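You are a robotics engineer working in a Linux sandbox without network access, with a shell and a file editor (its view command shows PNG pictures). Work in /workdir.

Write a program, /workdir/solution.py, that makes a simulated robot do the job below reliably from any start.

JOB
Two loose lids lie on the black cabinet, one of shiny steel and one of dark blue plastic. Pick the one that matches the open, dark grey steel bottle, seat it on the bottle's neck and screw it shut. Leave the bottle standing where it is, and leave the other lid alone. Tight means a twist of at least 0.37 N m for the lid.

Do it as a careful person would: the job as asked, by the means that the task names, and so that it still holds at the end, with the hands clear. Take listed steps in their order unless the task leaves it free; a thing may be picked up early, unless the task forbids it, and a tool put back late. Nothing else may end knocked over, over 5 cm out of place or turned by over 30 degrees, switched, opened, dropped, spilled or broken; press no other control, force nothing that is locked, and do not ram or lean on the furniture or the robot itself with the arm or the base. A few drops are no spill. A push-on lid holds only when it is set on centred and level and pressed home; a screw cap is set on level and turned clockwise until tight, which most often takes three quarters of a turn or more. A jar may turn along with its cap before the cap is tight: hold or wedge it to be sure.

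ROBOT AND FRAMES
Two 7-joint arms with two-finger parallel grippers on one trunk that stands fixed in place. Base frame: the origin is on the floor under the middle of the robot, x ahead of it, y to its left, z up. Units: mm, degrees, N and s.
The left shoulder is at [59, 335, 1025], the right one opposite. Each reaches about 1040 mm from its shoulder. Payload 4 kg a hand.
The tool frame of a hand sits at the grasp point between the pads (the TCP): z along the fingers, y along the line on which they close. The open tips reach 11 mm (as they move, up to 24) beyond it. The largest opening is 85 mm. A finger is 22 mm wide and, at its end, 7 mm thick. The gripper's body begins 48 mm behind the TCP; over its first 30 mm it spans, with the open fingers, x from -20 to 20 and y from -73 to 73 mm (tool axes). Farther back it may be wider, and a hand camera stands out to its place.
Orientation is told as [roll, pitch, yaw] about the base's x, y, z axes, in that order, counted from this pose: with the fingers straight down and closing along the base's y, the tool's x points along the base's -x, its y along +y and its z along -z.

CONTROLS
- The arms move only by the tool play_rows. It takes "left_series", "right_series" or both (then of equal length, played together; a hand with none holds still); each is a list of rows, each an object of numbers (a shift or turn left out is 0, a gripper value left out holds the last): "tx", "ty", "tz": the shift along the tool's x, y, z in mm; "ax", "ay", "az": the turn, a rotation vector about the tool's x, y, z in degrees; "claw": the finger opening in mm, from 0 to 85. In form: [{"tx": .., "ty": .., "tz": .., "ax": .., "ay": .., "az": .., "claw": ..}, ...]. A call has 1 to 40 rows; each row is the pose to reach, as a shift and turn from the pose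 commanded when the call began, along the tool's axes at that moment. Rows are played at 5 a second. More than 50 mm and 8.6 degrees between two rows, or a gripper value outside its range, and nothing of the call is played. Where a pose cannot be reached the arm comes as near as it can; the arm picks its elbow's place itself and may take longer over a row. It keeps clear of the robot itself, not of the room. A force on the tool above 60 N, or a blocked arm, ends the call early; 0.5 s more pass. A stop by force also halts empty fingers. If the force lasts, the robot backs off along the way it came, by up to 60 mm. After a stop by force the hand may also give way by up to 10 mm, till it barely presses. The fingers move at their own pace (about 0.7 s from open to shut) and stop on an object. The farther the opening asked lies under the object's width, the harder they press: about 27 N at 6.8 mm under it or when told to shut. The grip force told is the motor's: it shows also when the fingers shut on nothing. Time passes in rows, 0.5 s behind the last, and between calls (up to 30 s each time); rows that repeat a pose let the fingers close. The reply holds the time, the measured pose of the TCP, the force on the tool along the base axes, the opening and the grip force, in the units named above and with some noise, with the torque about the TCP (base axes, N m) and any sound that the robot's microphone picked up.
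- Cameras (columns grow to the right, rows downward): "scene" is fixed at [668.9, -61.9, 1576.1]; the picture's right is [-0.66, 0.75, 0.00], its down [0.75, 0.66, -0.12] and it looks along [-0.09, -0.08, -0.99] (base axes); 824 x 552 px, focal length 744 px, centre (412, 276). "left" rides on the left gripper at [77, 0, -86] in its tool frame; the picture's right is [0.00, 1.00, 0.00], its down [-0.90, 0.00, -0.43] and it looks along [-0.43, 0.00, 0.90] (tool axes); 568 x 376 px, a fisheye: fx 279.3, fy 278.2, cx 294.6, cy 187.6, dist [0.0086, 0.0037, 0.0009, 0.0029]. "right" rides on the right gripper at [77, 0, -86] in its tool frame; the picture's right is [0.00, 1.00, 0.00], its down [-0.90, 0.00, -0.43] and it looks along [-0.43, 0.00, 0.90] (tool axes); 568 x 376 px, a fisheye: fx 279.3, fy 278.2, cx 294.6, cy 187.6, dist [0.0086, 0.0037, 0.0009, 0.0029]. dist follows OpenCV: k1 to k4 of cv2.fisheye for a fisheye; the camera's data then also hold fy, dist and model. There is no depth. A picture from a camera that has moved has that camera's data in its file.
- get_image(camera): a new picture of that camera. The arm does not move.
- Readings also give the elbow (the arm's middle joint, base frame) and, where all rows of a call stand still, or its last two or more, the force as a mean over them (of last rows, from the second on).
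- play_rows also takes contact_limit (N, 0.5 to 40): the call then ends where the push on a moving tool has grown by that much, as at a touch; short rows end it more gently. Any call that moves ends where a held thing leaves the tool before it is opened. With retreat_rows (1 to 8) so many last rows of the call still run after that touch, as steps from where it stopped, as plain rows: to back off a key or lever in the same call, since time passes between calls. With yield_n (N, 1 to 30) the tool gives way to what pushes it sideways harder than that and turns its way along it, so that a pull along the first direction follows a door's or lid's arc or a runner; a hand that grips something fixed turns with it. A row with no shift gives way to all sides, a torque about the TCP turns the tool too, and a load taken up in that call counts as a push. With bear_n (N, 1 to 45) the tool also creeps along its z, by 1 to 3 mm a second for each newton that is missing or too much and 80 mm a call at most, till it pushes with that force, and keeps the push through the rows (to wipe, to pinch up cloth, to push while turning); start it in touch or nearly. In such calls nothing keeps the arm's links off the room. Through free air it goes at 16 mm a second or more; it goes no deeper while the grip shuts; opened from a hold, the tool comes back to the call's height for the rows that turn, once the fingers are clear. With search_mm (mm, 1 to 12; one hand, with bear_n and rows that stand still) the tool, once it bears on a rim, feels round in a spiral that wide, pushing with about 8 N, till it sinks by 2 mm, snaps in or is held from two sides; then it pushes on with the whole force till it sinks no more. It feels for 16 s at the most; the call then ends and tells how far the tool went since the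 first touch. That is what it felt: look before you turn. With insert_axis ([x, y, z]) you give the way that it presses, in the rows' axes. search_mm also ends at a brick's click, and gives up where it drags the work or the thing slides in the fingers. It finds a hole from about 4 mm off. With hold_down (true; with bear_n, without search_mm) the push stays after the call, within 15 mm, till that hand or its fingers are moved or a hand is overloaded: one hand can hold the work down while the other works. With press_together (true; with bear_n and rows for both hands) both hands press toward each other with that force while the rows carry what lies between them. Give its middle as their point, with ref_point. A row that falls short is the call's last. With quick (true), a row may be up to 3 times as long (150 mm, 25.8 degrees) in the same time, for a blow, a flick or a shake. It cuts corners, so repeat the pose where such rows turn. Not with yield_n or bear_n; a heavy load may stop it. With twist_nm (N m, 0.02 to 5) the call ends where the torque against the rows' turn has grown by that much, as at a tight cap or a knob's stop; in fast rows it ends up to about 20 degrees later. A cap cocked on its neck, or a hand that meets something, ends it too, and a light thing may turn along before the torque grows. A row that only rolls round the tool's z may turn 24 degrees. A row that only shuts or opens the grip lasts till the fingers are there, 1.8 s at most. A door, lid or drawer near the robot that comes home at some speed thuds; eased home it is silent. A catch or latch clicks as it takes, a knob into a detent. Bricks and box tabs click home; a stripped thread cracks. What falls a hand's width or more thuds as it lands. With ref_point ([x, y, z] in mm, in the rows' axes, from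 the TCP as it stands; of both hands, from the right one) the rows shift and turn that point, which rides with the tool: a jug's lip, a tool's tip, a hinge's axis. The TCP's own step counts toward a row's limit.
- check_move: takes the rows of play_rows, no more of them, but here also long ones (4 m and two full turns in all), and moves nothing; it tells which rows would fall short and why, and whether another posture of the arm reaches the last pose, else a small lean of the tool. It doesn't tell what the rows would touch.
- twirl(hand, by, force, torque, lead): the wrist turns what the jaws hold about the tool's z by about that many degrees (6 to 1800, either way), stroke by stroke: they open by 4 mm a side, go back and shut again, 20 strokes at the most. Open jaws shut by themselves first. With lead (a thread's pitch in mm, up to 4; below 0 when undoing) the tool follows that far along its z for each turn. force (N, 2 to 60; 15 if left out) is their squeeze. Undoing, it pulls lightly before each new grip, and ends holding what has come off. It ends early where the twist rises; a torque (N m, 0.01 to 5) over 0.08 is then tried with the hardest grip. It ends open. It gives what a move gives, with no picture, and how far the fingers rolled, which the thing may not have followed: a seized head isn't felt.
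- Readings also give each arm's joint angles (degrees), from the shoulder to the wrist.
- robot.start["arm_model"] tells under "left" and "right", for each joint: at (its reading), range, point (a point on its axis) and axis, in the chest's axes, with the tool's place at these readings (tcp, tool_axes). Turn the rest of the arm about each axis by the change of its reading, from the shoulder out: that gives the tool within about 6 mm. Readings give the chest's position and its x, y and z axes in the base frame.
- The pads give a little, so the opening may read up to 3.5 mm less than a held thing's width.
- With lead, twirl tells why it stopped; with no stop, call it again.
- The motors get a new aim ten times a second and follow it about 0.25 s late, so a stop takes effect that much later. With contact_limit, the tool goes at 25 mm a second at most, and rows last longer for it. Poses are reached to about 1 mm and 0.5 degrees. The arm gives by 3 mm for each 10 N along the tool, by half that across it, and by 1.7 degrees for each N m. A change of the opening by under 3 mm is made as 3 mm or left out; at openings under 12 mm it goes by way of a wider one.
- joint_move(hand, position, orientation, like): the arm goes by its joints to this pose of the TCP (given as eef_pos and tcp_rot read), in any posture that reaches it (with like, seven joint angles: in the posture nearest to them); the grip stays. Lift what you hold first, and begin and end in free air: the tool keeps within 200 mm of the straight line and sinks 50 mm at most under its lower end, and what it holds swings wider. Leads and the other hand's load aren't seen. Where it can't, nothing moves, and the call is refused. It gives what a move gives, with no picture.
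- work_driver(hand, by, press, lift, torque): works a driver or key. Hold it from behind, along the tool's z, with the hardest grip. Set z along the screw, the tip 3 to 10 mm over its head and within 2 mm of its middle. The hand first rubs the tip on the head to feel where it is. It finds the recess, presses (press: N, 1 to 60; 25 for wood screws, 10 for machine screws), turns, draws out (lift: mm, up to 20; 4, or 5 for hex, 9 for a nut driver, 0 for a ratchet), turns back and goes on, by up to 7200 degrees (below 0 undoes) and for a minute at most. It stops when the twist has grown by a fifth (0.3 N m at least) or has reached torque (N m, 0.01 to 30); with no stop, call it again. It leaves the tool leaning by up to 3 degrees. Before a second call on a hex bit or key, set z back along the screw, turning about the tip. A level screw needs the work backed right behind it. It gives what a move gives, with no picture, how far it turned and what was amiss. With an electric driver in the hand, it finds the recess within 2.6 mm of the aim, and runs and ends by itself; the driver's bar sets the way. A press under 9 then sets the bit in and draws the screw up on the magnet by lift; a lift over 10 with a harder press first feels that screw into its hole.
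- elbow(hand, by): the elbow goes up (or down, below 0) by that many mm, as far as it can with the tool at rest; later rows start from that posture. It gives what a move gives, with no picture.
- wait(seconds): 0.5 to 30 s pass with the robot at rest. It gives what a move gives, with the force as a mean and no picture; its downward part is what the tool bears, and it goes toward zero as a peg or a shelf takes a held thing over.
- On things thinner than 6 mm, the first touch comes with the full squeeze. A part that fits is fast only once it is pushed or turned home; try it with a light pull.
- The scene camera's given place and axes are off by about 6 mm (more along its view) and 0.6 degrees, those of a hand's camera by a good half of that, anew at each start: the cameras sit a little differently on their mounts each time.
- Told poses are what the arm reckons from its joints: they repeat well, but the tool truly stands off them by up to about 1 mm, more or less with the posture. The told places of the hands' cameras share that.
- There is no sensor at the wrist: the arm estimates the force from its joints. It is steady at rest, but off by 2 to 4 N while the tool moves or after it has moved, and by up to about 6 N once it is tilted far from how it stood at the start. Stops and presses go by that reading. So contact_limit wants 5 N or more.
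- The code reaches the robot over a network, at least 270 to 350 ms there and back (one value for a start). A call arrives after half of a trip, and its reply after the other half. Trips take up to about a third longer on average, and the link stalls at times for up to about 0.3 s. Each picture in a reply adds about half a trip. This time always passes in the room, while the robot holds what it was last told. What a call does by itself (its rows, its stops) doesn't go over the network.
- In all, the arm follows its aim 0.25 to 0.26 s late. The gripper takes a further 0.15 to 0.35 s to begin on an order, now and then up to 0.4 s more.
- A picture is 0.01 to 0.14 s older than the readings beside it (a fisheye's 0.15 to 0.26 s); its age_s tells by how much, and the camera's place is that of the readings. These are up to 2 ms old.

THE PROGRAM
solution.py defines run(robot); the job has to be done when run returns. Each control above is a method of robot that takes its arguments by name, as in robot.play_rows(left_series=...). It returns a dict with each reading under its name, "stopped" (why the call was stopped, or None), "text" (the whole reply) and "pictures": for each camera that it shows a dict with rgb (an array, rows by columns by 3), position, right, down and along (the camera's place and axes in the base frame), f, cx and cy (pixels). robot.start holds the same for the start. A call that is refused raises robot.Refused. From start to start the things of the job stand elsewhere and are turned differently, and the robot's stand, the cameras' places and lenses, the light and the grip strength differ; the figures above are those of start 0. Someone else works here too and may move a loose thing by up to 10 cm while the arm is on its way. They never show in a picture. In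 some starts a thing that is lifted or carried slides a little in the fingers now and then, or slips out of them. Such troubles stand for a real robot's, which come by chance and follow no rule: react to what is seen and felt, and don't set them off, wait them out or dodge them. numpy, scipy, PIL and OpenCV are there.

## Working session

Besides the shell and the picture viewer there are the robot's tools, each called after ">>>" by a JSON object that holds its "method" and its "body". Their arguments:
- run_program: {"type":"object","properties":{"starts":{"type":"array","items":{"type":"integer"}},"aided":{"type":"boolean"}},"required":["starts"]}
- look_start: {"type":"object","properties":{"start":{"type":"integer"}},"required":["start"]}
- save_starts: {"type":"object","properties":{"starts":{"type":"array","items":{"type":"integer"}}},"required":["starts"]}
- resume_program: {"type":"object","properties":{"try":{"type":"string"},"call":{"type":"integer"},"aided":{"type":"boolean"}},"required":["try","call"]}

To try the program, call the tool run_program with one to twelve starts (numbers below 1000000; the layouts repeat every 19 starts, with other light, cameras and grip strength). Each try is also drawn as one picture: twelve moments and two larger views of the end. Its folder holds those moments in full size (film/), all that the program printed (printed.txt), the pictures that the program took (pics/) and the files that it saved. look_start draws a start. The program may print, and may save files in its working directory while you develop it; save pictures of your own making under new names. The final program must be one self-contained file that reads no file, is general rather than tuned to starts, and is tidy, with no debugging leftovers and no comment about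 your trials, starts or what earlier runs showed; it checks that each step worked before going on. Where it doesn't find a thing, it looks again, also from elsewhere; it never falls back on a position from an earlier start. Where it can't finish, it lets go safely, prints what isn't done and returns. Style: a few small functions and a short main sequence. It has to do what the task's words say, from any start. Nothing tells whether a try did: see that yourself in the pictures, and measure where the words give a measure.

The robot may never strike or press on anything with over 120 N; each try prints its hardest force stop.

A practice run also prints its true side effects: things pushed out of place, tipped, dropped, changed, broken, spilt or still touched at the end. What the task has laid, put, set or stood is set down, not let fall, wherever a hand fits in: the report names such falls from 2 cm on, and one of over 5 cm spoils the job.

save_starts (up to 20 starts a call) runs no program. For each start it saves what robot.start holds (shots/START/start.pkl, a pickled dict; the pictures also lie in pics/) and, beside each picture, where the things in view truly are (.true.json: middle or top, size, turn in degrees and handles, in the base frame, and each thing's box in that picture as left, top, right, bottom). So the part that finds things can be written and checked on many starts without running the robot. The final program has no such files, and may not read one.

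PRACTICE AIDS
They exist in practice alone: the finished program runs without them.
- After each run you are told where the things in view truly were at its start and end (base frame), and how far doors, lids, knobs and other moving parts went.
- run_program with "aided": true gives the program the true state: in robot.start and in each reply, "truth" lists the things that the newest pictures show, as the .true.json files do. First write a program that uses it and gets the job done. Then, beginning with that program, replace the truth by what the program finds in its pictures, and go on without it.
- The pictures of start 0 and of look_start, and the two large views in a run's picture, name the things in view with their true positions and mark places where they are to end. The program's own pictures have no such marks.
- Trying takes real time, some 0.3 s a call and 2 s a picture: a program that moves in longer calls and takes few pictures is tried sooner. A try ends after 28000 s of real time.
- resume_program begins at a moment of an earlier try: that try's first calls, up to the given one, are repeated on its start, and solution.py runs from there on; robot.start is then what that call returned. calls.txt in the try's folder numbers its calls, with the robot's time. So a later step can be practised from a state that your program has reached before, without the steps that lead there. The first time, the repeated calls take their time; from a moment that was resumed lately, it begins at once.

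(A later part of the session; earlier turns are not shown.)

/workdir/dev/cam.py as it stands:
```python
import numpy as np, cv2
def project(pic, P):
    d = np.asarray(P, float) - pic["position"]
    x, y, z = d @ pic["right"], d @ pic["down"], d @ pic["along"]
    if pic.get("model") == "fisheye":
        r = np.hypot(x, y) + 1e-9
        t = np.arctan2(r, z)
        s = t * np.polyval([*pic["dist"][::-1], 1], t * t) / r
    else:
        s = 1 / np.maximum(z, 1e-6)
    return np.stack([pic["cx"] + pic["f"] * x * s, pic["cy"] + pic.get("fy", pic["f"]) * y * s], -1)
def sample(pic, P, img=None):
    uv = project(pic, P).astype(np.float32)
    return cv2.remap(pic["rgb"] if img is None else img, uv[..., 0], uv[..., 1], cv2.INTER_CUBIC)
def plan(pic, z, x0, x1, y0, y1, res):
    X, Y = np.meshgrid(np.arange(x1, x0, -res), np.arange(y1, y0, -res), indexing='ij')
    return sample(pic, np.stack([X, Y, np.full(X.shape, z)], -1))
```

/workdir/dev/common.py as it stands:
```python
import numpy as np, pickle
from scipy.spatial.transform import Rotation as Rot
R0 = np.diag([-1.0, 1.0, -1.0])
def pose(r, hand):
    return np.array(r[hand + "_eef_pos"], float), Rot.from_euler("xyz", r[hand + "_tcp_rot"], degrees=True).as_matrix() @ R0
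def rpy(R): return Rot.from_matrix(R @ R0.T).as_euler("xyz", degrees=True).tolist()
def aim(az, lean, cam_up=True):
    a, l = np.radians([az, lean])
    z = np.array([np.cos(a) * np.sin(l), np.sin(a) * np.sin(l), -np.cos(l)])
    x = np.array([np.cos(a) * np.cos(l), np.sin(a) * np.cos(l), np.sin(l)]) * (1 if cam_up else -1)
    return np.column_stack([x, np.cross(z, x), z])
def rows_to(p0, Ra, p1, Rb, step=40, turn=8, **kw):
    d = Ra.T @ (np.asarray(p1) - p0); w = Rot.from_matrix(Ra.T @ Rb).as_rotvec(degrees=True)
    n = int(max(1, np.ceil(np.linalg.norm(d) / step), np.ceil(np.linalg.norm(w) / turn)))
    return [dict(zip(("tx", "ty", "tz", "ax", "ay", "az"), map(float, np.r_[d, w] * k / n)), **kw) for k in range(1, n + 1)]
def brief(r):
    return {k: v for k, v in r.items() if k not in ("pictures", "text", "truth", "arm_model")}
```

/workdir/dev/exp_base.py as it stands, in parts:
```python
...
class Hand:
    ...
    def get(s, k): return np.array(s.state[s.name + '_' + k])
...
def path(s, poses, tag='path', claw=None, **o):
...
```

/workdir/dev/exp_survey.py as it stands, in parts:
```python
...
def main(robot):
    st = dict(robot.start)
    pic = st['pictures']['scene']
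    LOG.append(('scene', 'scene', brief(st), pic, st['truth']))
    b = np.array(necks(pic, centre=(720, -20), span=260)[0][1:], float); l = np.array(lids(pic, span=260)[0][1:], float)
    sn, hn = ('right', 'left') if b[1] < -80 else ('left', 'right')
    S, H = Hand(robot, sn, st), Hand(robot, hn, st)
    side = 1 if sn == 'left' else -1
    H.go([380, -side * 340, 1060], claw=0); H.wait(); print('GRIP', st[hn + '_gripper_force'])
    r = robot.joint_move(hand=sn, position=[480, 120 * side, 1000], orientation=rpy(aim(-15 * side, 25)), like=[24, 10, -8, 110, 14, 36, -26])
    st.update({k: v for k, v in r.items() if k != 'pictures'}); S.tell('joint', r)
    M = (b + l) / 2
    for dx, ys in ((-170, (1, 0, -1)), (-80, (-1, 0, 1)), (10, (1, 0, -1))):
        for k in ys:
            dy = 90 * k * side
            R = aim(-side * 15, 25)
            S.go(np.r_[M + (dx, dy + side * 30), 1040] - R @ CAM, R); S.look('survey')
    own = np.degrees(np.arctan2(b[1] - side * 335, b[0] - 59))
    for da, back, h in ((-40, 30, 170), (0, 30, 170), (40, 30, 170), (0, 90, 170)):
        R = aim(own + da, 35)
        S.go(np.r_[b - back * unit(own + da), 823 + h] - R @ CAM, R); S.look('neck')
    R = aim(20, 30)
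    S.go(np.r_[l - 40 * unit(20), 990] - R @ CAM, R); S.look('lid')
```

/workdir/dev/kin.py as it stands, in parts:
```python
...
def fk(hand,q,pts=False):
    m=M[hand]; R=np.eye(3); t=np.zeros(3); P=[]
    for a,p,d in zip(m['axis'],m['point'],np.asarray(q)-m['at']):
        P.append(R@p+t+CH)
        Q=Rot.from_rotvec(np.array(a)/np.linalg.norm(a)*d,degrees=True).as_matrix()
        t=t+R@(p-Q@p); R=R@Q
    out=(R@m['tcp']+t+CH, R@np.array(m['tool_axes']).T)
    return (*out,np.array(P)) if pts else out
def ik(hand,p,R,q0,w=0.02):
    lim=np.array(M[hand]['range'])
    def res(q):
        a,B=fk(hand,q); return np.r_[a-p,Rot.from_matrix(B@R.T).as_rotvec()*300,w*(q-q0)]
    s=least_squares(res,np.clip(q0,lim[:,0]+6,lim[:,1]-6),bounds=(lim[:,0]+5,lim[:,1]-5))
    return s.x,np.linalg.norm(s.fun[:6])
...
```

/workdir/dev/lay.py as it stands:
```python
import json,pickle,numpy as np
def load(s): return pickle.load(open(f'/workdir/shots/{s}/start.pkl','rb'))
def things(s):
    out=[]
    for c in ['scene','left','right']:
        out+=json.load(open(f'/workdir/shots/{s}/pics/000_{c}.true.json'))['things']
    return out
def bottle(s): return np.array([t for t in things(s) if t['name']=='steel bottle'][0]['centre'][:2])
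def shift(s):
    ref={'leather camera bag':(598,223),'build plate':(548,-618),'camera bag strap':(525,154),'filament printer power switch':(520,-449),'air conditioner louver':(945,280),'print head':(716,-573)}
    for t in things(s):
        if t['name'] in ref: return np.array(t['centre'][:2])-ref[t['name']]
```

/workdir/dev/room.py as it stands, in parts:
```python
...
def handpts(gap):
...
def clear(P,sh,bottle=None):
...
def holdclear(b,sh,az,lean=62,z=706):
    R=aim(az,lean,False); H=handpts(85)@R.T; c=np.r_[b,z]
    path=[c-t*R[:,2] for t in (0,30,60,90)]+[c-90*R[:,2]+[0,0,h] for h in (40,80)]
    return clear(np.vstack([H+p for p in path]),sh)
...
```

View /workdir/dev/z.png

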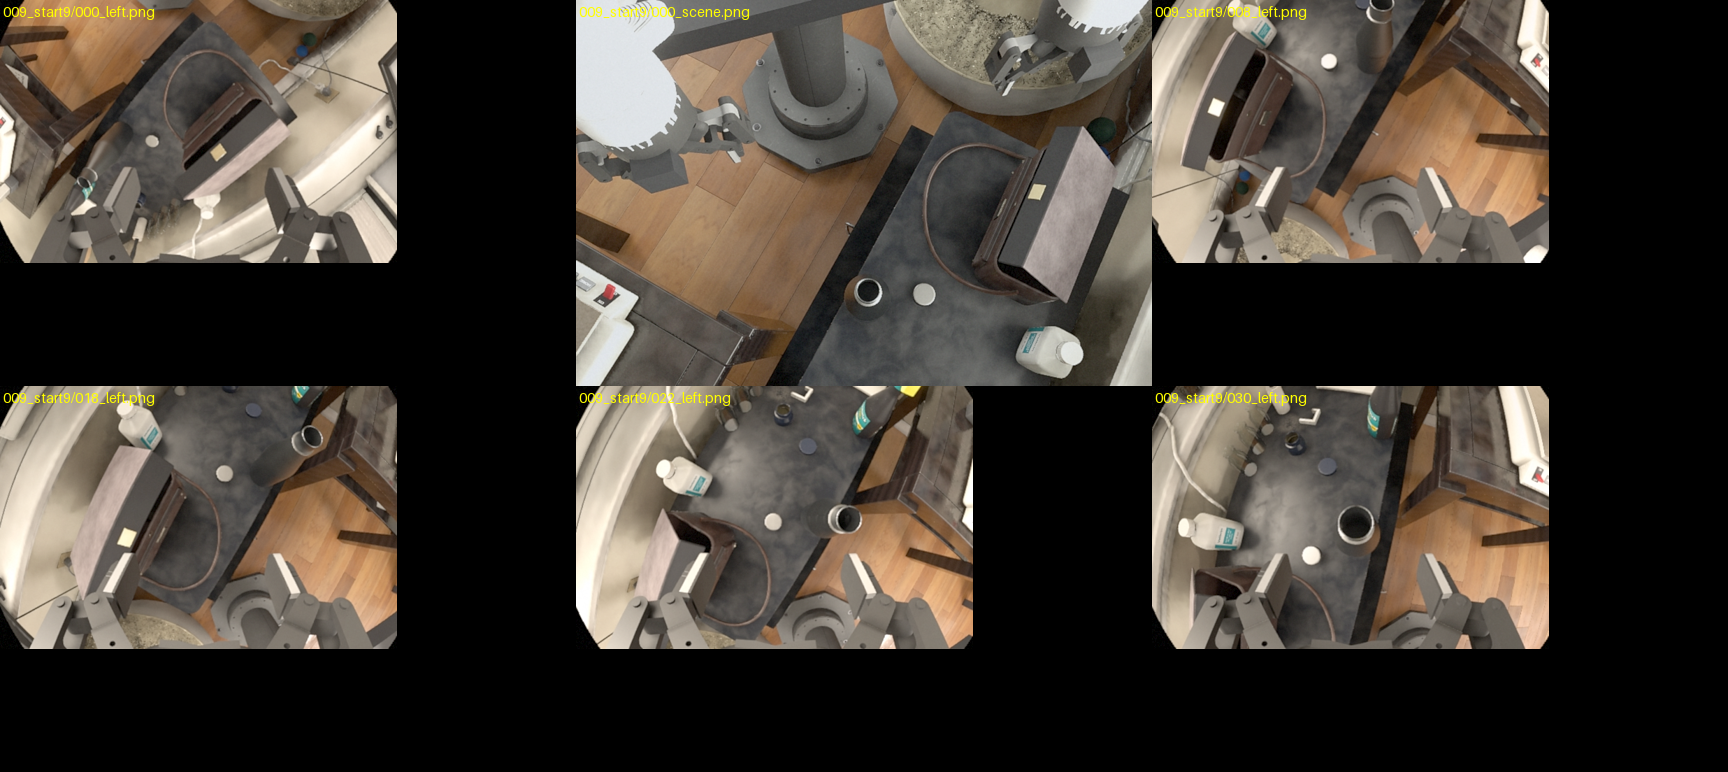

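```bash
cd /workdir; cat > dev/t2.py <<'E'
import sys; sys.path.insert(0,'/workdir/dev')
from common import *; from cam import *
rows=[]
for s in (1,9,12):
    L=pickle.load(open(f'runs/009_start{s}/log.pkl','rb'))
    T=[t for e in L for t in e[4]]
    b=[t for t in T if t['name']=='steel bottle'][0]['centre']; l=[t for t in T if t.get('size')==[38,38,28]][0]['centre']
    for c,z in((b,823),(l,608)):
        rows.append(np.hstack([plan(L[i][3],z,c[0]-40,c[0]+40,c[1]-40,c[1]+40,0.5) for i in (0,4,5,6,7,9,10,11,12,13,14)]))
cv2.imwrite('dev/z.png',np.vstack(rows)[...,::-1])
E
python3 dev/t2.py
```

```text
(no output)
```

View /workdir/dev/z.png

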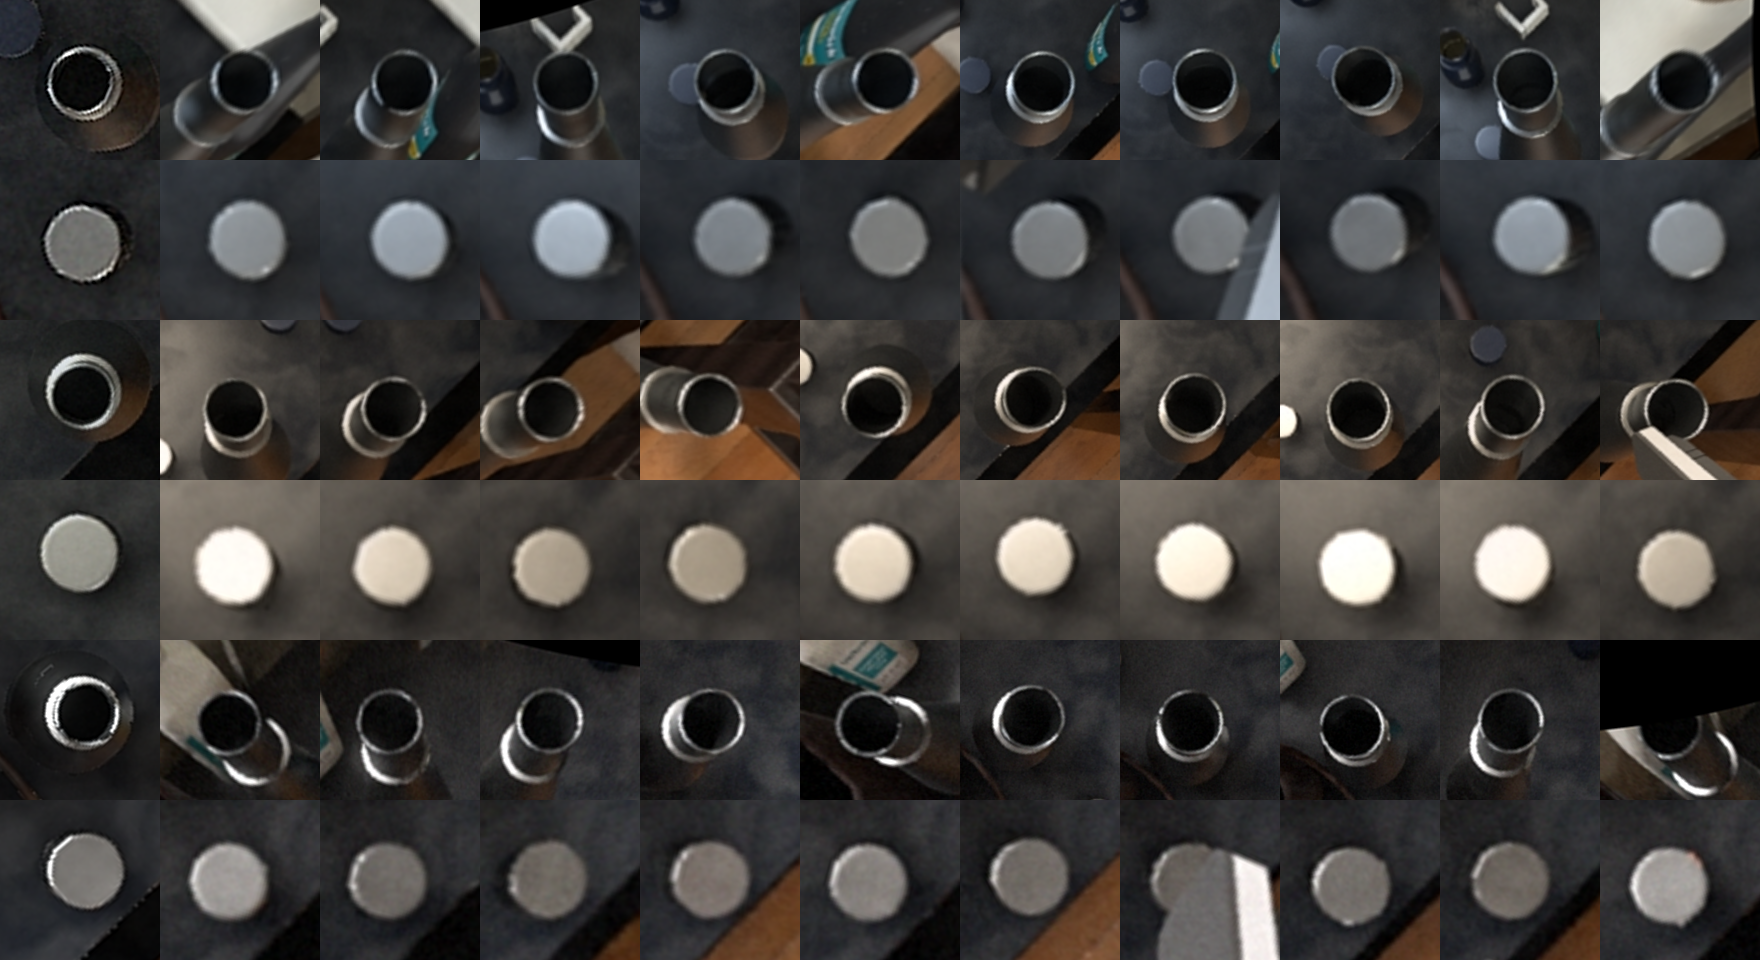

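```bash
cd /workdir; cat > dev/per.py <<'E'
import cv2, numpy as np
from scipy import ndimage
from scipy.optimize import least_squares
from scipy.spatial.transform import Rotation as Rot
def project(pic, points):
    d = np.asarray(points, float) - pic["position"]
    x, y, z = d @ pic["right"], d @ pic["down"], d @ pic["along"]
    if pic.get("model") == "fisheye":
        r = np.hypot(x, y) + 1e-9
        t = np.arctan2(r, z)
        s = t * np.polyval([*pic["dist"][::-1], 1], t * t) / r
    else:
        s = 1 / np.maximum(z, 1e-6)
    return np.float32(pic["cx"] + pic["f"] * x * s), np.float32(pic["cy"] + pic.get("fy", pic["f"]) * y * s)
def shade(pic, points, img=None):
    grey = pic["rgb"].min(2).astype(np.float32) if img is None else img
    return cv2.remap(grey, *project(pic, points), cv2.INTER_LINEAR, borderValue=np.nan)
def plane(centre, span, step=1.0):
    g = np.arange(-span, span + step / 2, step)
    return centre + np.dstack(np.meshgrid(g, g, [0], indexing="ij")).reshape(len(g), len(g), 3)
LID = dict(z=608, bright=lambda s: np.min([s(0), s(8), s(15)], 0) - np.max([s(23), s(26)], 0), edge=19, sign=-1)
NECK = dict(z=823, bright=lambda s: np.max([s(14), s(15), s(16)], 0) - np.max([s(0), s(5), s(10)], 0), edge=14, sign=1)
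def spot(pic, kind, near, span):
    pts = plane(np.r_[near[:2], kind['z']], span + 26)
    plan = np.log(shade(pic, pts) + 15)
    con = [kind['bright'](lambda r: np.roll(plan, (-round(r * np.cos(a)), -round(r * np.sin(a))), (0, 1))) for a in np.arange(20) * np.pi / 10]
    score = cv2.GaussianBlur(np.sort(np.nan_to_num(con, nan=-1), 0)[1:8].mean(0), (0, 0), 1.0)[26:-26, 26:-26]
    i = np.unravel_index(score.argmax(), score.shape)
    return pts[26:-26, 26:-26][i], score[i]
def circle(pic, kind, centre, reach=3.0):
    a = np.arange(72) * np.pi / 36
    u = np.c_[np.cos(a), np.sin(a), 0 * a]
    r = np.arange(-reach, reach + .01, 0.1)
    for _ in range(2):
        prof = np.nan_to_num(shade(pic, centre + u[:, None] * (kind['edge'] + r)[:, None]))
        slope = kind['sign'] * ndimage.gaussian_filter1d(prof, 5, order=1, mode='nearest')
        A, at = np.c_[u[:, :2], np.ones(72)], r[slope.argmax(1)]
        fit = least_squares(lambda v: A @ v - at, np.zeros(3), loss="cauchy", f_scale=0.4)
        centre = centre + [*fit.x[:2], 0]
    return centre, np.mean(abs(fit.fun) < 0.8), fit.x[2]
def corrected(pic, mount):
    axes = np.column_stack([pic["right"], pic["down"], pic["along"]])
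    right, down, along = (axes @ Rot.from_rotvec(mount[3:], degrees=True).as_matrix()).T
    return dict(pic, position=pic["position"] + axes @ mount[:3], right=right, down=down, along=along)
def calibrate(sights):
    """sights: lists of (pic, point) for each landmark"""
    def res(v):
        out = [v[:3] / 3.5, v[3:6] / 0.35]
        for k, seen in enumerate(sights):
            for pic, p in seen:
                out.append(np.subtract(proj64(corrected(pic, v[:6]), [*v[6 + 2 * k:8 + 2 * k], p[2]]), proj64(pic, p)) / 0.5)
        return np.concatenate(out)
    fit = least_squares(res, np.r_[np.zeros(6), np.ravel([s[0][1][:2] for s in sights])], loss='soft_l1')
    return fit.x[:6], fit.x[6:].reshape(-1, 2), fit.fun[6:] * .5
def proj64(pic, P):
    from cam import project as p; return p(pic, P)
E
cat > dev/t3.py <<'E'
import sys; sys.path.insert(0,'/workdir/dev')
from per import *; import pickle
np.set_printoptions(precision=1,suppress=True,linewidth=200)
for s in (1,9,12):
    L=pickle.load(open(f'runs/009_start{s}/log.pkl','rb'))
    T=[t for e in L for t in e[4]]
    b=np.array([t for t in T if t['name']=='steel bottle'][0]['centre']); l=np.array([t for t in T if t.get('size')==[38,38,28]][0]['centre'])
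    S=[]
    for c,k in((b,NECK),(l,LID)):
        S.append([]); out=[]
        for i in range(1,15):
            p,sc=spot(L[i][3],k,c,130); q,g,dr=circle(L[i][3],k,p)
            out.append(f'{i}:{sc:.2f}/{g:.2f}/{dr:.1f}'+('' if np.linalg.norm((q-c)[:2])<10 else 'X'))
            if sc>.4 and g>.6 and np.linalg.norm((q-c)[:2])<15: S[-1].append((L[i][3],q))
        print(*out)
    m,xy,r=calibrate(S); print(s,'mount',m[:3],m[3:].round(2),'err',xy[0]-b[:2],xy[1]-l[:2],'rms px',r.std().round(2))
    for c,k,seen in((b,NECK,S[0]),(l,LID,S[1])):
        print('   ',np.array([circle(corrected(p,m),k,np.r_[c[:2],k['z']])[0][:2]-c[:2] for p,_ in seen]).T)
E
python3 dev/t3.py
```

```text
1:0.07/0.44/-1.2X 2:0.10/0.60/-1.4X 3:1.11/1.00/0.4 4:1.04/0.96/0.2 5:0.92/0.99/0.1 6:0.86/1.00/0.1 7:0.97/1.00/0.2 8:1.04/1.00/0.3 9:1.13/1.00/0.2 10:1.12/1.00/0.3 11:1.08/0.99/0.3 12:0.97/1.00/0.3 13:0.92/0.97/0.2 14:1.03/0.88/0.4
1:1.02/0.97/-0.5 2:0.97/0.97/-0.4 3:0.96/0.93/-0.2 4:0.93/0.94/-0.0 5:0.96/0.94/-0.2 6:0.96/0.99/-0.3 7:0.90/0.94/-0.2 8:0.90/0.90/0.0 9:0.92/0.88/-0.1 10:0.89/0.92/-0.2 11:0.59/0.85/-0.3 12:0.85/0.92/-0.1 13:0.93/0.82/-0.3 14:0.94/0.93/-0.1
1 mount [-0.3 -1.1 -2.2] [-0.1 -0.5 -0. ] err [0.3 0.1] [0.1 0.3] rms px 0.26
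    [[ 0.8  0.1 -0.2  0.2  0.1  0.4  0.4  0.2  0.3  0.3  1.   0.2]
 [-0.   0.1  0.2  0.1 -0.  -0.4 -0.5  0.4  0.   0.3 -0.1  0.1]]
    [[-0.2  0.2  0.  -0.3 -0.4 -0.   0.   0.3  0.3  0.7  0.6 -0.6  0.9 -0.3]
 [ 0.5  0.7  0.5  0.7  0.4  0.4 -0.  -0.1  0.1 -0.1  0.1  0.1 -0.   0.4]]
1:0.15/0.69/-2.3X 2:0.06/0.43/0.8X 3:0.97/1.00/0.1 4:1.16/0.96/0.2 5:1.02/1.00/0.1 6:0.97/1.00/-0.1 7:0.71/1.00/-0.0 8:0.87/0.92/0.2 9:1.24/0.92/0.2 10:1.08/0.89/0.3 11:1.22/0.92/0.3 12:1.36/1.00/0.2 13:1.09/1.00/0.1 14:1.08/0.96/0.1
1:0.86/1.00/-0.3 2:0.85/0.96/-0.5 3:0.57/0.93/-0.4 4:0.77/0.97/-0.3 5:0.88/0.99/-0.2 6:0.85/0.94/-0.2 7:0.80/0.97/0.0 8:0.90/0.92/-0.3 9:0.88/0.99/-0.2 10:0.89/0.97/-0.4 11:0.87/0.99/-0.4 12:0.86/0.97/-0.5 13:0.85/0.97/-0.6 14:0.88/0.96/-0.2
9 mount [ 2.6 -4.  -3.1] [-0.1  0.1  0. ] err [-0.6 -1.1] [0.1 0. ] rms px 0.28
    [[-0.5 -0.8 -0.6 -1.  -0.5 -0.7 -0.2 -0.7 -0.6 -0.7 -0.7 -0.6]
 [-0.6 -0.9 -1.3 -1.5 -1.2 -1.1 -0.5 -1.2 -1.1 -1.3 -0.9 -1.1]]
    [[-0.2  0.5  0.1  0.1 -0.1 -0.6  0.5  0.4  0.9 -0.  -0.1  0.2 -0.2 -0.2]
 [ 0.7 -0.  -0.2 -0.4  0.2 -0.1  1.7  0.1  0.1 -0.1 -0.3 -0.4  0.3  0.1]]
1:0.11/0.39/-0.5X 2:0.23/0.46/-1.5X 3:1.18/0.90/0.1 4:1.21/1.00/0.3 5:1.00/1.00/0.2 6:0.98/1.00/0.2 7:1.13/1.00/0.4 8:1.39/0.99/0.3 9:1.07/0.99/0.3 10:1.12/0.94/0.6 11:1.20/0.96/0.6 12:1.26/0.96/0.5 13:1.02/1.00/0.5 14:0.17/0.35/-0.4X
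1:0.58/0.90/0.0 2:0.77/0.92/-0.0 3:1.00/0.99/-0.1 4:1.03/0.99/-0.2 5:0.72/0.89/-0.1 6:0.61/0.93/0.1 7:0.72/0.93/0.2 8:0.76/0.89/0.0 9:0.82/0.97/0.1 10:0.74/0.89/-0.1 11:0.08/0.47/-0.3X 12:0.80/0.92/0.2 13:0.70/0.99/0.1 14:1.02/0.93/-0.2
12 mount [ 3.5 -1.6  1.1] [-0.1 -0.   0.3] err [-0.6  1.4] [-0.3  2.9] rms px 0.25
    [[-0.5 -0.6 -0.8 -0.7 -0.1 -0.2 -0.7 -0.5 -0.6 -0.7 -0.7]
 [ 1.7  1.4  1.1  1.6  1.3  1.4  1.2  1.6  1.4  1.6  1.1]]
    [[-0.  -0.5  0.1 -0.  -0.3 -0.3  0.2 -0.1 -0.4 -0.3 -1.  -0.5 -0.3]
 [ 4.1  2.9  2.8  2.3  3.1  3.1  2.5  2.6  3.   3.2  2.8  2.3  2.9]]
```

```bash
cd /workdir; cat > dev/t4.py <<'E'
import sys; sys.path.insert(0,'/workdir/dev')
from per import *; import pickle,time
from lay import shift
def relief(pics, centre, span=330, step=2.5):
    best=None
    greys=[]
    for p in pics:
        g=np.log(p['rgb'].mean(2,dtype=np.float32)+25); g=cv2.GaussianBlur(g,(0,0),0.7)-cv2.GaussianBlur(g,(0,0),3)
        g[int(p['cy']+45):]=np.nan
        greys.append(g)
    zs=np.arange(540,900,6.0); sc=[]
    box=lambda a: cv2.GaussianBlur(a,(0,0),2.0)
    for z in zs:
        pts=plane(np.r_[centre,z],span,step)
        W=[shade(p,pts,g) for p,g in zip(pics,greys)]
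        n=sum(box(np.float32(np.isfinite(w))) for w in W)
        W=[np.nan_to_num(w) for w in W]
        W=[w/np.sqrt(box(w*w)+EPS**2) for w in W]
        sc.append(np.where(n>NMIN,box(sum(W)**2-sum(w*w for w in W))/np.maximum(n*(n-1),1),0))
    sc=np.array(sc); pts[...,2]=zs[sc.argmax(0)]
    return pts,sc.max(0)
EPS=0.015; NMIN=3.5
out=[]
for s in (1,9,12):
    L=pickle.load(open(f'runs/009_start{s}/log.pkl','rb'))
    T=[t for e in L for t in e[4]]
    b=np.array([t for t in T if t['name']=='steel bottle'][0]['centre']); l=np.array([t for t in T if t.get('size')==[38,38,28]][0]['centre'])
    t=time.time(); pts,sc=relief([e[3] for e in L[1:10]],(b+l)[:2]/2); print(time.time()-t)
    col=cv2.applyColorMap(np.uint8(np.clip((pts[...,2]-540)/360*255,0,255)),cv2.COLORMAP_JET)
    out.append(np.vstack([cv2.resize((col*(sc>th)[...,None])[::-1,::-1],None,fx=2,fy=2,interpolation=0) for th in (0.35,0.5)]))
cv2.imwrite('dev/z.png',np.hstack(out))
E
python3 dev/t4.py
```

```text
2.5084874629974365
2.1094415187835693
2.067789077758789
```

View /workdir/dev/z.png

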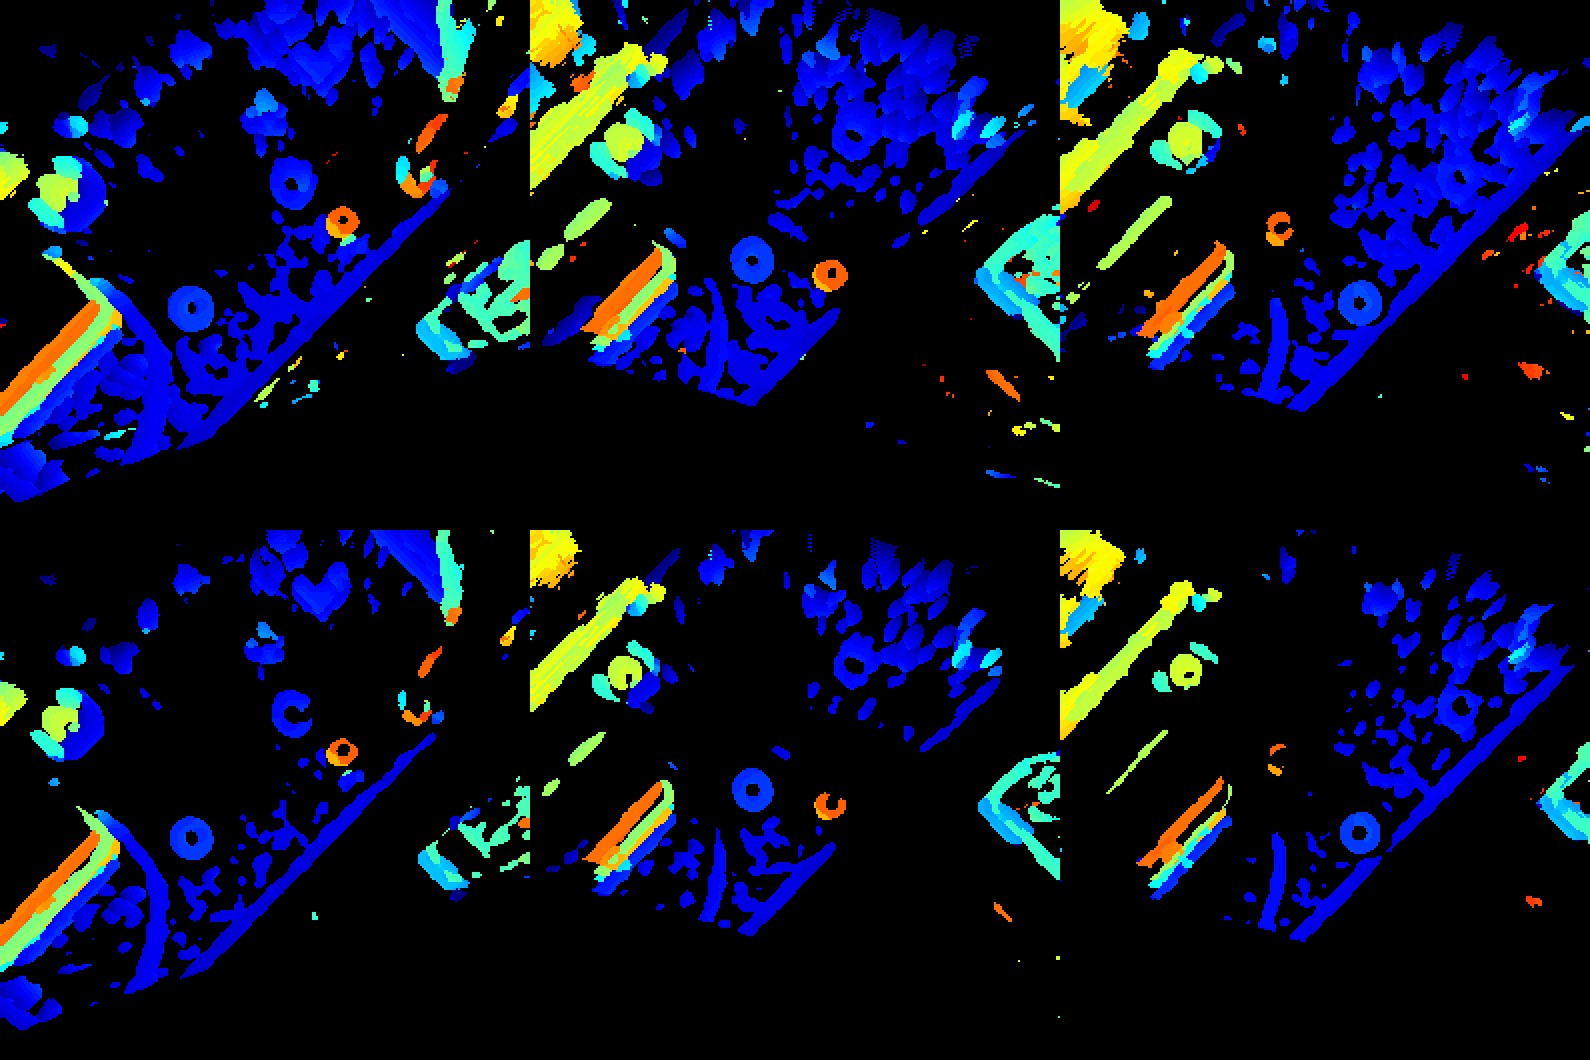

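```bash
cd /workdir; cat > dev/t5.py <<'E'
import sys; sys.path.insert(0,'/workdir/dev')
from kin import *
np.set_printoptions(precision=0,suppress=True,linewidth=200)
for s,hand,azs in ((12,'right',(45,60,75,90)),(11,'right',(45,60,75,90)),(4,'right',(10,25,40)),(9,'right',(0,25,45)),(1,'left',(-10,-25,-40)),(17,'left',(-10,-35))):
    b=bottle(s)
    for az in azs:
        R=aim(az,62,False); o=[]
        for q0 in ([0,45,-30,100,30,-40,140],[0,45,30,100,-30,-40,-140]):
            q,e=ik(hand,np.r_[b,706],R,np.array(q0,float),0.1)
            o.append(f'{q} {e:.0f} el{fk(hand,q,True)[2][3]}')
        print(s,hand[0],az,*o,sep='  ')
E
python3 dev/t5.py; grep -n " l " runs/007_start0/printed.txt | head -8 | cut -c1-170
```

```text
12  r  45  [ 34.  71.   6.  98.  18. -53. 170.] 0 el[ 395. -114. 1159.]  [  18.   73.  -17.   97.   14.  -47. -165.] 0 el[ 444. -209. 1147.]
12  r  60  [ 19.  73.  -4.  91.  46. -47. 170.] 0 el[ 441. -204. 1152.]  [   6.   77.  -26.   91.   44.  -34. -170.] 1 el[ 467. -294. 1124.]
12  r  75  [ 12.  75.  -8.  79.  78. -46. 153.] 0 el[ 459. -248. 1132.]  [-13.  95. -62.  78.   0.   8. -87.] 1 el[ 468. -429.  994.]
12  r  90  [ 16.  80.   5.  62.  94. -63. 136.] 0 el[ 460. -221. 1098.]  [ -4.  89. -45.  61. -29.  37. -64.] 0 el[ 479. -368. 1039.]
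11  r  45  [ 24.  78.  -5.  68.  32. -29. 166.] 0 el[ 438. -166. 1110.]  [  13.   83.  -30.   67.   19.  -22. -159.] 1 el[ 468. -245. 1081.]
11  r  60  [ 19.  81.  -6.  58.  72. -33. 138.] 0 el[ 456. -203. 1088.]  [  0.  95. -60.  57.  -4.   4. -97.] 1 el[ 479. -338.  991.]
11  r  75  [ 20.  88.  12.  38.  86. -54. 115.] 1 el[ 457. -190. 1036.]  [  8.  92. -32.  37. -45.  38. -73.] 1 el[ 477. -275. 1015.]
11  r  90  [ 17. 100.  32.   7.  82. -69.  99.] 19 el[ 458. -218.  947.]  [ 15. 100.   0.   7. -66.  67. -81.] 19 el[ 461. -229.  949.]
4  r  10  [ 44.  80.  26.  68. -29. -22. 170.] 1 el[ 363.  -46. 1093.]  [  31.   78.   -1.   68.  -38.  -32. -156.] 0 el[ 417. -125. 1111.]
4  r  25  [ 28.  77.   7.  71.   4. -30. 170.] 0 el[ 425. -143. 1118.]  [  18.   78.  -13.   71.   -4.  -30. -163.] 0 el[ 454. -211. 1111.]
4  r  40  [ 14.  79.  -7.  67.  40. -29. 162.] 0 el[ 461. -234. 1108.]  [   1.   85.  -37.   66.   24.  -18. -155.] 1 el[ 479. -331. 1066.]
9  r  0  [ 52.  72.  18. 103. -42. -46. 170.] 1 el[ 309.  -16. 1152.]  [  36.   71.   -6.  102.  -42.  -60. -170.] 0 el[ 386. -102. 1161.]
9  r  25  [ 31.  71.   9. 110.   1. -62. 170.] 0 el[ 402. -128. 1163.]  [  16.   71.  -11.  109.   -0.  -62. -168.] 0 el[ 444. -223. 1160.]
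9  r  45  [ 17.  71.   8. 105.  35. -62. 170.] 0 el[ 441. -217. 1163.]  [   2.   72.  -14.  104.   34.  -51. -170.] 0 el[ 460. -323. 1155.]
1  l  -10  [68. 92. 58. 57.  6.  4. 98.] 1 el[ 225.  -57. 1003.]  [  45.   82.   -5.   55.  -66.  -37. -133.] 1 el[ 359.   40. 1082.]
1  l  -25  [ 51.  80.  22.  66. -21. -22. 170.] 1 el[ 326.   11. 1094.]  [  39.   79.   -5.   65.  -31.  -30. -155.] 0 el[ 386.   77. 1104.]
1  l  -40  [ 35.  78.   2.  67.  13. -28. 169.] 0 el[ 401.   98. 1109.]  [  25.   81.  -19.   66.    2.  -26. -160.] 0 el[ 439.  162. 1096.]
17  l  -10  [ 67.  78.  32.  85. -47. -26. 170.] 1 el[ 225.  -48. 1109.]  [  45.   74.   -5.   84.  -49.  -49. -158.] 0 el[ 347.   46. 1141.]
17  l  -35  [ 42.  72.   9.  93.   1. -47. 170.] 0 el[ 364.   68. 1153.]  [  27.   73.  -14.   93.   -4.  -47. -164.] 0 el[ 422.  153. 1146.]
2:  39.0 l go       p[598.9, 13.6, 899.7] r[0.3, -62.3, -28.3] F[-1.1, 0.2, 1.7] T[-0.11, 0.19, -0.01] g85.0 q[64, 48, 46, 126, 17, -51, 140] | F[1.4, 0.5, 1.0] T[0.01, 0
3:  41.0 l go       p[660.8, -17.8, 747.5] r[-0.7, -62.0, -27.4] F[-1.0, 2.0, 0.5] T[-0.21, 0.01, -0.17] g85.0 q[58, 73, 40, 109, 6, -55, 136] | F[1.1, 0.5, 0.6] T[0.12, 
4:  43.3 l go       p[731.0, -55.9, 706.4] r[0.5, -61.8, -28.5] F[-0.5, 0.6, 1.3] T[0.0, 0.08, -0.16] g85.0 q[54, 79, 38, 90, 6, -44, 135] | F[1.1, 0.5, 0.6] T[0.12, 0.14
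5:  44.7 l wait     p[731.0, -56.0, 706.7] r[0.5, -61.8, -28.5] F[-0.5, 0.7, 1.3] T[-0.01, 0.09, -0.17] g85.0 q[54, 79, 38, 90, 6, -44, 135] | F[1.1, 0.5, 0.6] T[0.12, 0.
6:  46.7 l grip     p[730.9, -56.0, 706.6] r[0.5, -61.8, -28.5] F[-0.8, 0.8, 1.3] T[0.07, 0.16, -0.17] g71.0 q[54, 79, 38, 90, 6, -44, 135] | F[1.1, 0.5, 0.6] T[0.12, 0.1
67: 159.3 l grip     p[731.0, -56.1, 706.4] r[0.6, -61.7, -28.6] F[-0.6, 0.8, 1.1] T[-0.17, -0.13, -0.28] g85.0 q[54, 79, 39, 90, 6, -44, 135] | F[1.2, 0.5, -1.0] T[0.2, 
```

```bash
cd /workdir; cat > dev/t6.py <<'E'
import sys; sys.path.insert(0,'/workdir/dev')
from room import *
def hc(b,sh,az,lean,z,so=80):
    R=aim(az,lean,True); H=handpts(85)@R.T; c=np.r_[b,z]-5*R[:,2]
    path=[c-t*R[:,2] for t in np.linspace(0,so,4)]+[c-so*R[:,2]+[0,0,h] for h in (40,80,120)]
    return clear(np.vstack([H+p for p in path]),sh)
A=range(-50,101,10)
for lean,z in ((70,675),):
    print('hold'.ljust(18),*[f'{a:4d}' for a in A])
    for s in range(19):
        b=bottle(s); print(f'{s:2d} {b[0]:4.0f} {b[1]:4.0f} R{np.degrees(np.arctan2(b[1]+335,b[0]-59)):3.0f} ',*[f'{c:3.0f}{k[0]}' for c,k in (hc(b,shift(s),a,lean,z) for a in A)])
for s in (11,12,6,1): print(s,'down',*[f'{c:3.0f}{k[0]}' for c,k in (holdclear(bottle(s),shift(s),a) for a in A)])
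E
python3 dev/t6.py
```

```text
hold                -50  -40  -30  -20  -10    0   10   20   30   40   50   60   70   80   90  100
 0  731  -56 R 23  -45b  -4b  -1b  25b  47b  66b  80s  91s  78t  60t  37t   7t  -7t  -1t   7s -20s
 1  760 -177 R 13    7b  70b  65s  56s  43t  25t   5t -15t -12t -18t -26t -29t -24t -22s -27s -29s
 2  772    5 R 25  -43b -43b -34b -20b -12b   8b  29b  42s  53s  65s  55t  21t  17t  23s -13s -26s
 3  791   17 R 26  -45b -44b -45b -29b -13b  -4b  20b  39s  48s  60s  55t  26t  25t   7s -20s -25s
 4  832   24 R 25  -27b -43b -45b -40b -16b  12b  32b  52b  58a  60a  44t  30t  22s -15s -26s -18s
 5  796 -175 R 12  -15b  42s  33s  25s  17s  12s   2t  -1t  -9t -19t -23t -28s -30s -29s -29s -28s
 6  814   89 R 29  -38b -41b -43b -31b  -9b  11b  24b  48s  59s  65a  47t  24t  31t  -8s -22s -21s
 7  746  -30 R 24  -43b -30b -12b  -3b  19b  40b  59b  69s  80s  85t  45t  14t   1t  10t  -0s -20s
 8  709  -51 R 24  -39b -16b   5b  27b  46b  62b  75b  84b  90s  67t  56t  20t  -3t  -4t   4t  -5s
 9  668  -49 R 25   30b  55b  73b  86b  94s 102s 108s 110s  99t  82t  58t  33t  12t  -6t -14t -14t
10  796  -60 R 20  -44b -39b  -3b  32b  48b  70b  97b  94t  72t  34t   4t   1t   0s -11s -28s -29s
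11  777  130 R 33  -49b -53b -49b -45b -46b -46b -38b -28b -16b  -7b   1s  -0s   0s   2s   1s -15s
12  651   91 R 36  -45b -45b -46b -42b -28b -23b -17b -10b  -3b   6b  10b  10b  12b  19b  28b  11s
13  689  -92 R 21   -5b  25b  51b  72b  90b 101s 100t  85t  65t  41t  15t   8t -12t -18t -11t  -0t
14  802   -4 R 24  -44b -41b -41b -15b   9b  17b  43b  62s  71s  75t  38t  15t  22t  -6s -29s -29s
15  792 -169 R 13   29b  51t  42t  30t  15t  -2t -14t -20t -20t -32t -35t -32t -31t -27t -30s -30s
16  779   19 R 26  -41b -36b -22b -13b   7b  28b  45b  59s  69s  74s  56t  22t   3t  13t   0s -20s
17  674 -109 R 20   17b  70b  88t  76t  66t  57t  44t  28t   9t -12t -10t -23t -29t -24t -19t -15s
18  733  -68 R 22  -43b   4b   8b  35b  59b  78b  90s  92t  66t  49t  28t  -0t  -9t  -3t   5s -20s
11 down -66b -63b -62b -44b -41b -42b -45b -32b -22b  -8b   2b   9b  14s  17s  19a   8s
12 down -48b -45b -43b -45b -32b -25b -18b -11b  -7b  -1b   6b   8b   9b  14b  22b  27s
6 down -41b -44b -43b -32b -10b  12b  25b  51b  59a  61a  57t  61t  31s -11s -15s -14s
1 down  21b  69s  60s  51s  43s  31t  26t  21t  -8t -19t -29t -31t -29t -24t -21s -21s
```

```bash
cd /workdir; python3 - <<'E'
import sys; sys.path.insert(0,'dev')
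from cam import *; from lay import *
o=[]
for s in (11,12):
    d=load(s); print(shift(s))
    o.append(cv2.resize(d['pictures']['scene']['rgb'][200:552,400:824],None,fx=2,fy=2,interpolation=cv2.INTER_CUBIC))
    o.append(cv2.resize(d['pictures']['left']['rgb'][40:376,100:524],(848,704),interpolation=cv2.INTER_CUBIC))
im=np.vstack([np.hstack(o[::2]),np.hstack(o[1::2])]); im=np.uint8(255*(im/255)**0.7)
cv2.imwrite('dev/z.png',cv2.resize(im,None,fx=.75,fy=.75,interpolation=cv2.INTER_AREA)[...,::-1])
E
```

```text
[35. 36.]
[-36.  35.]
```

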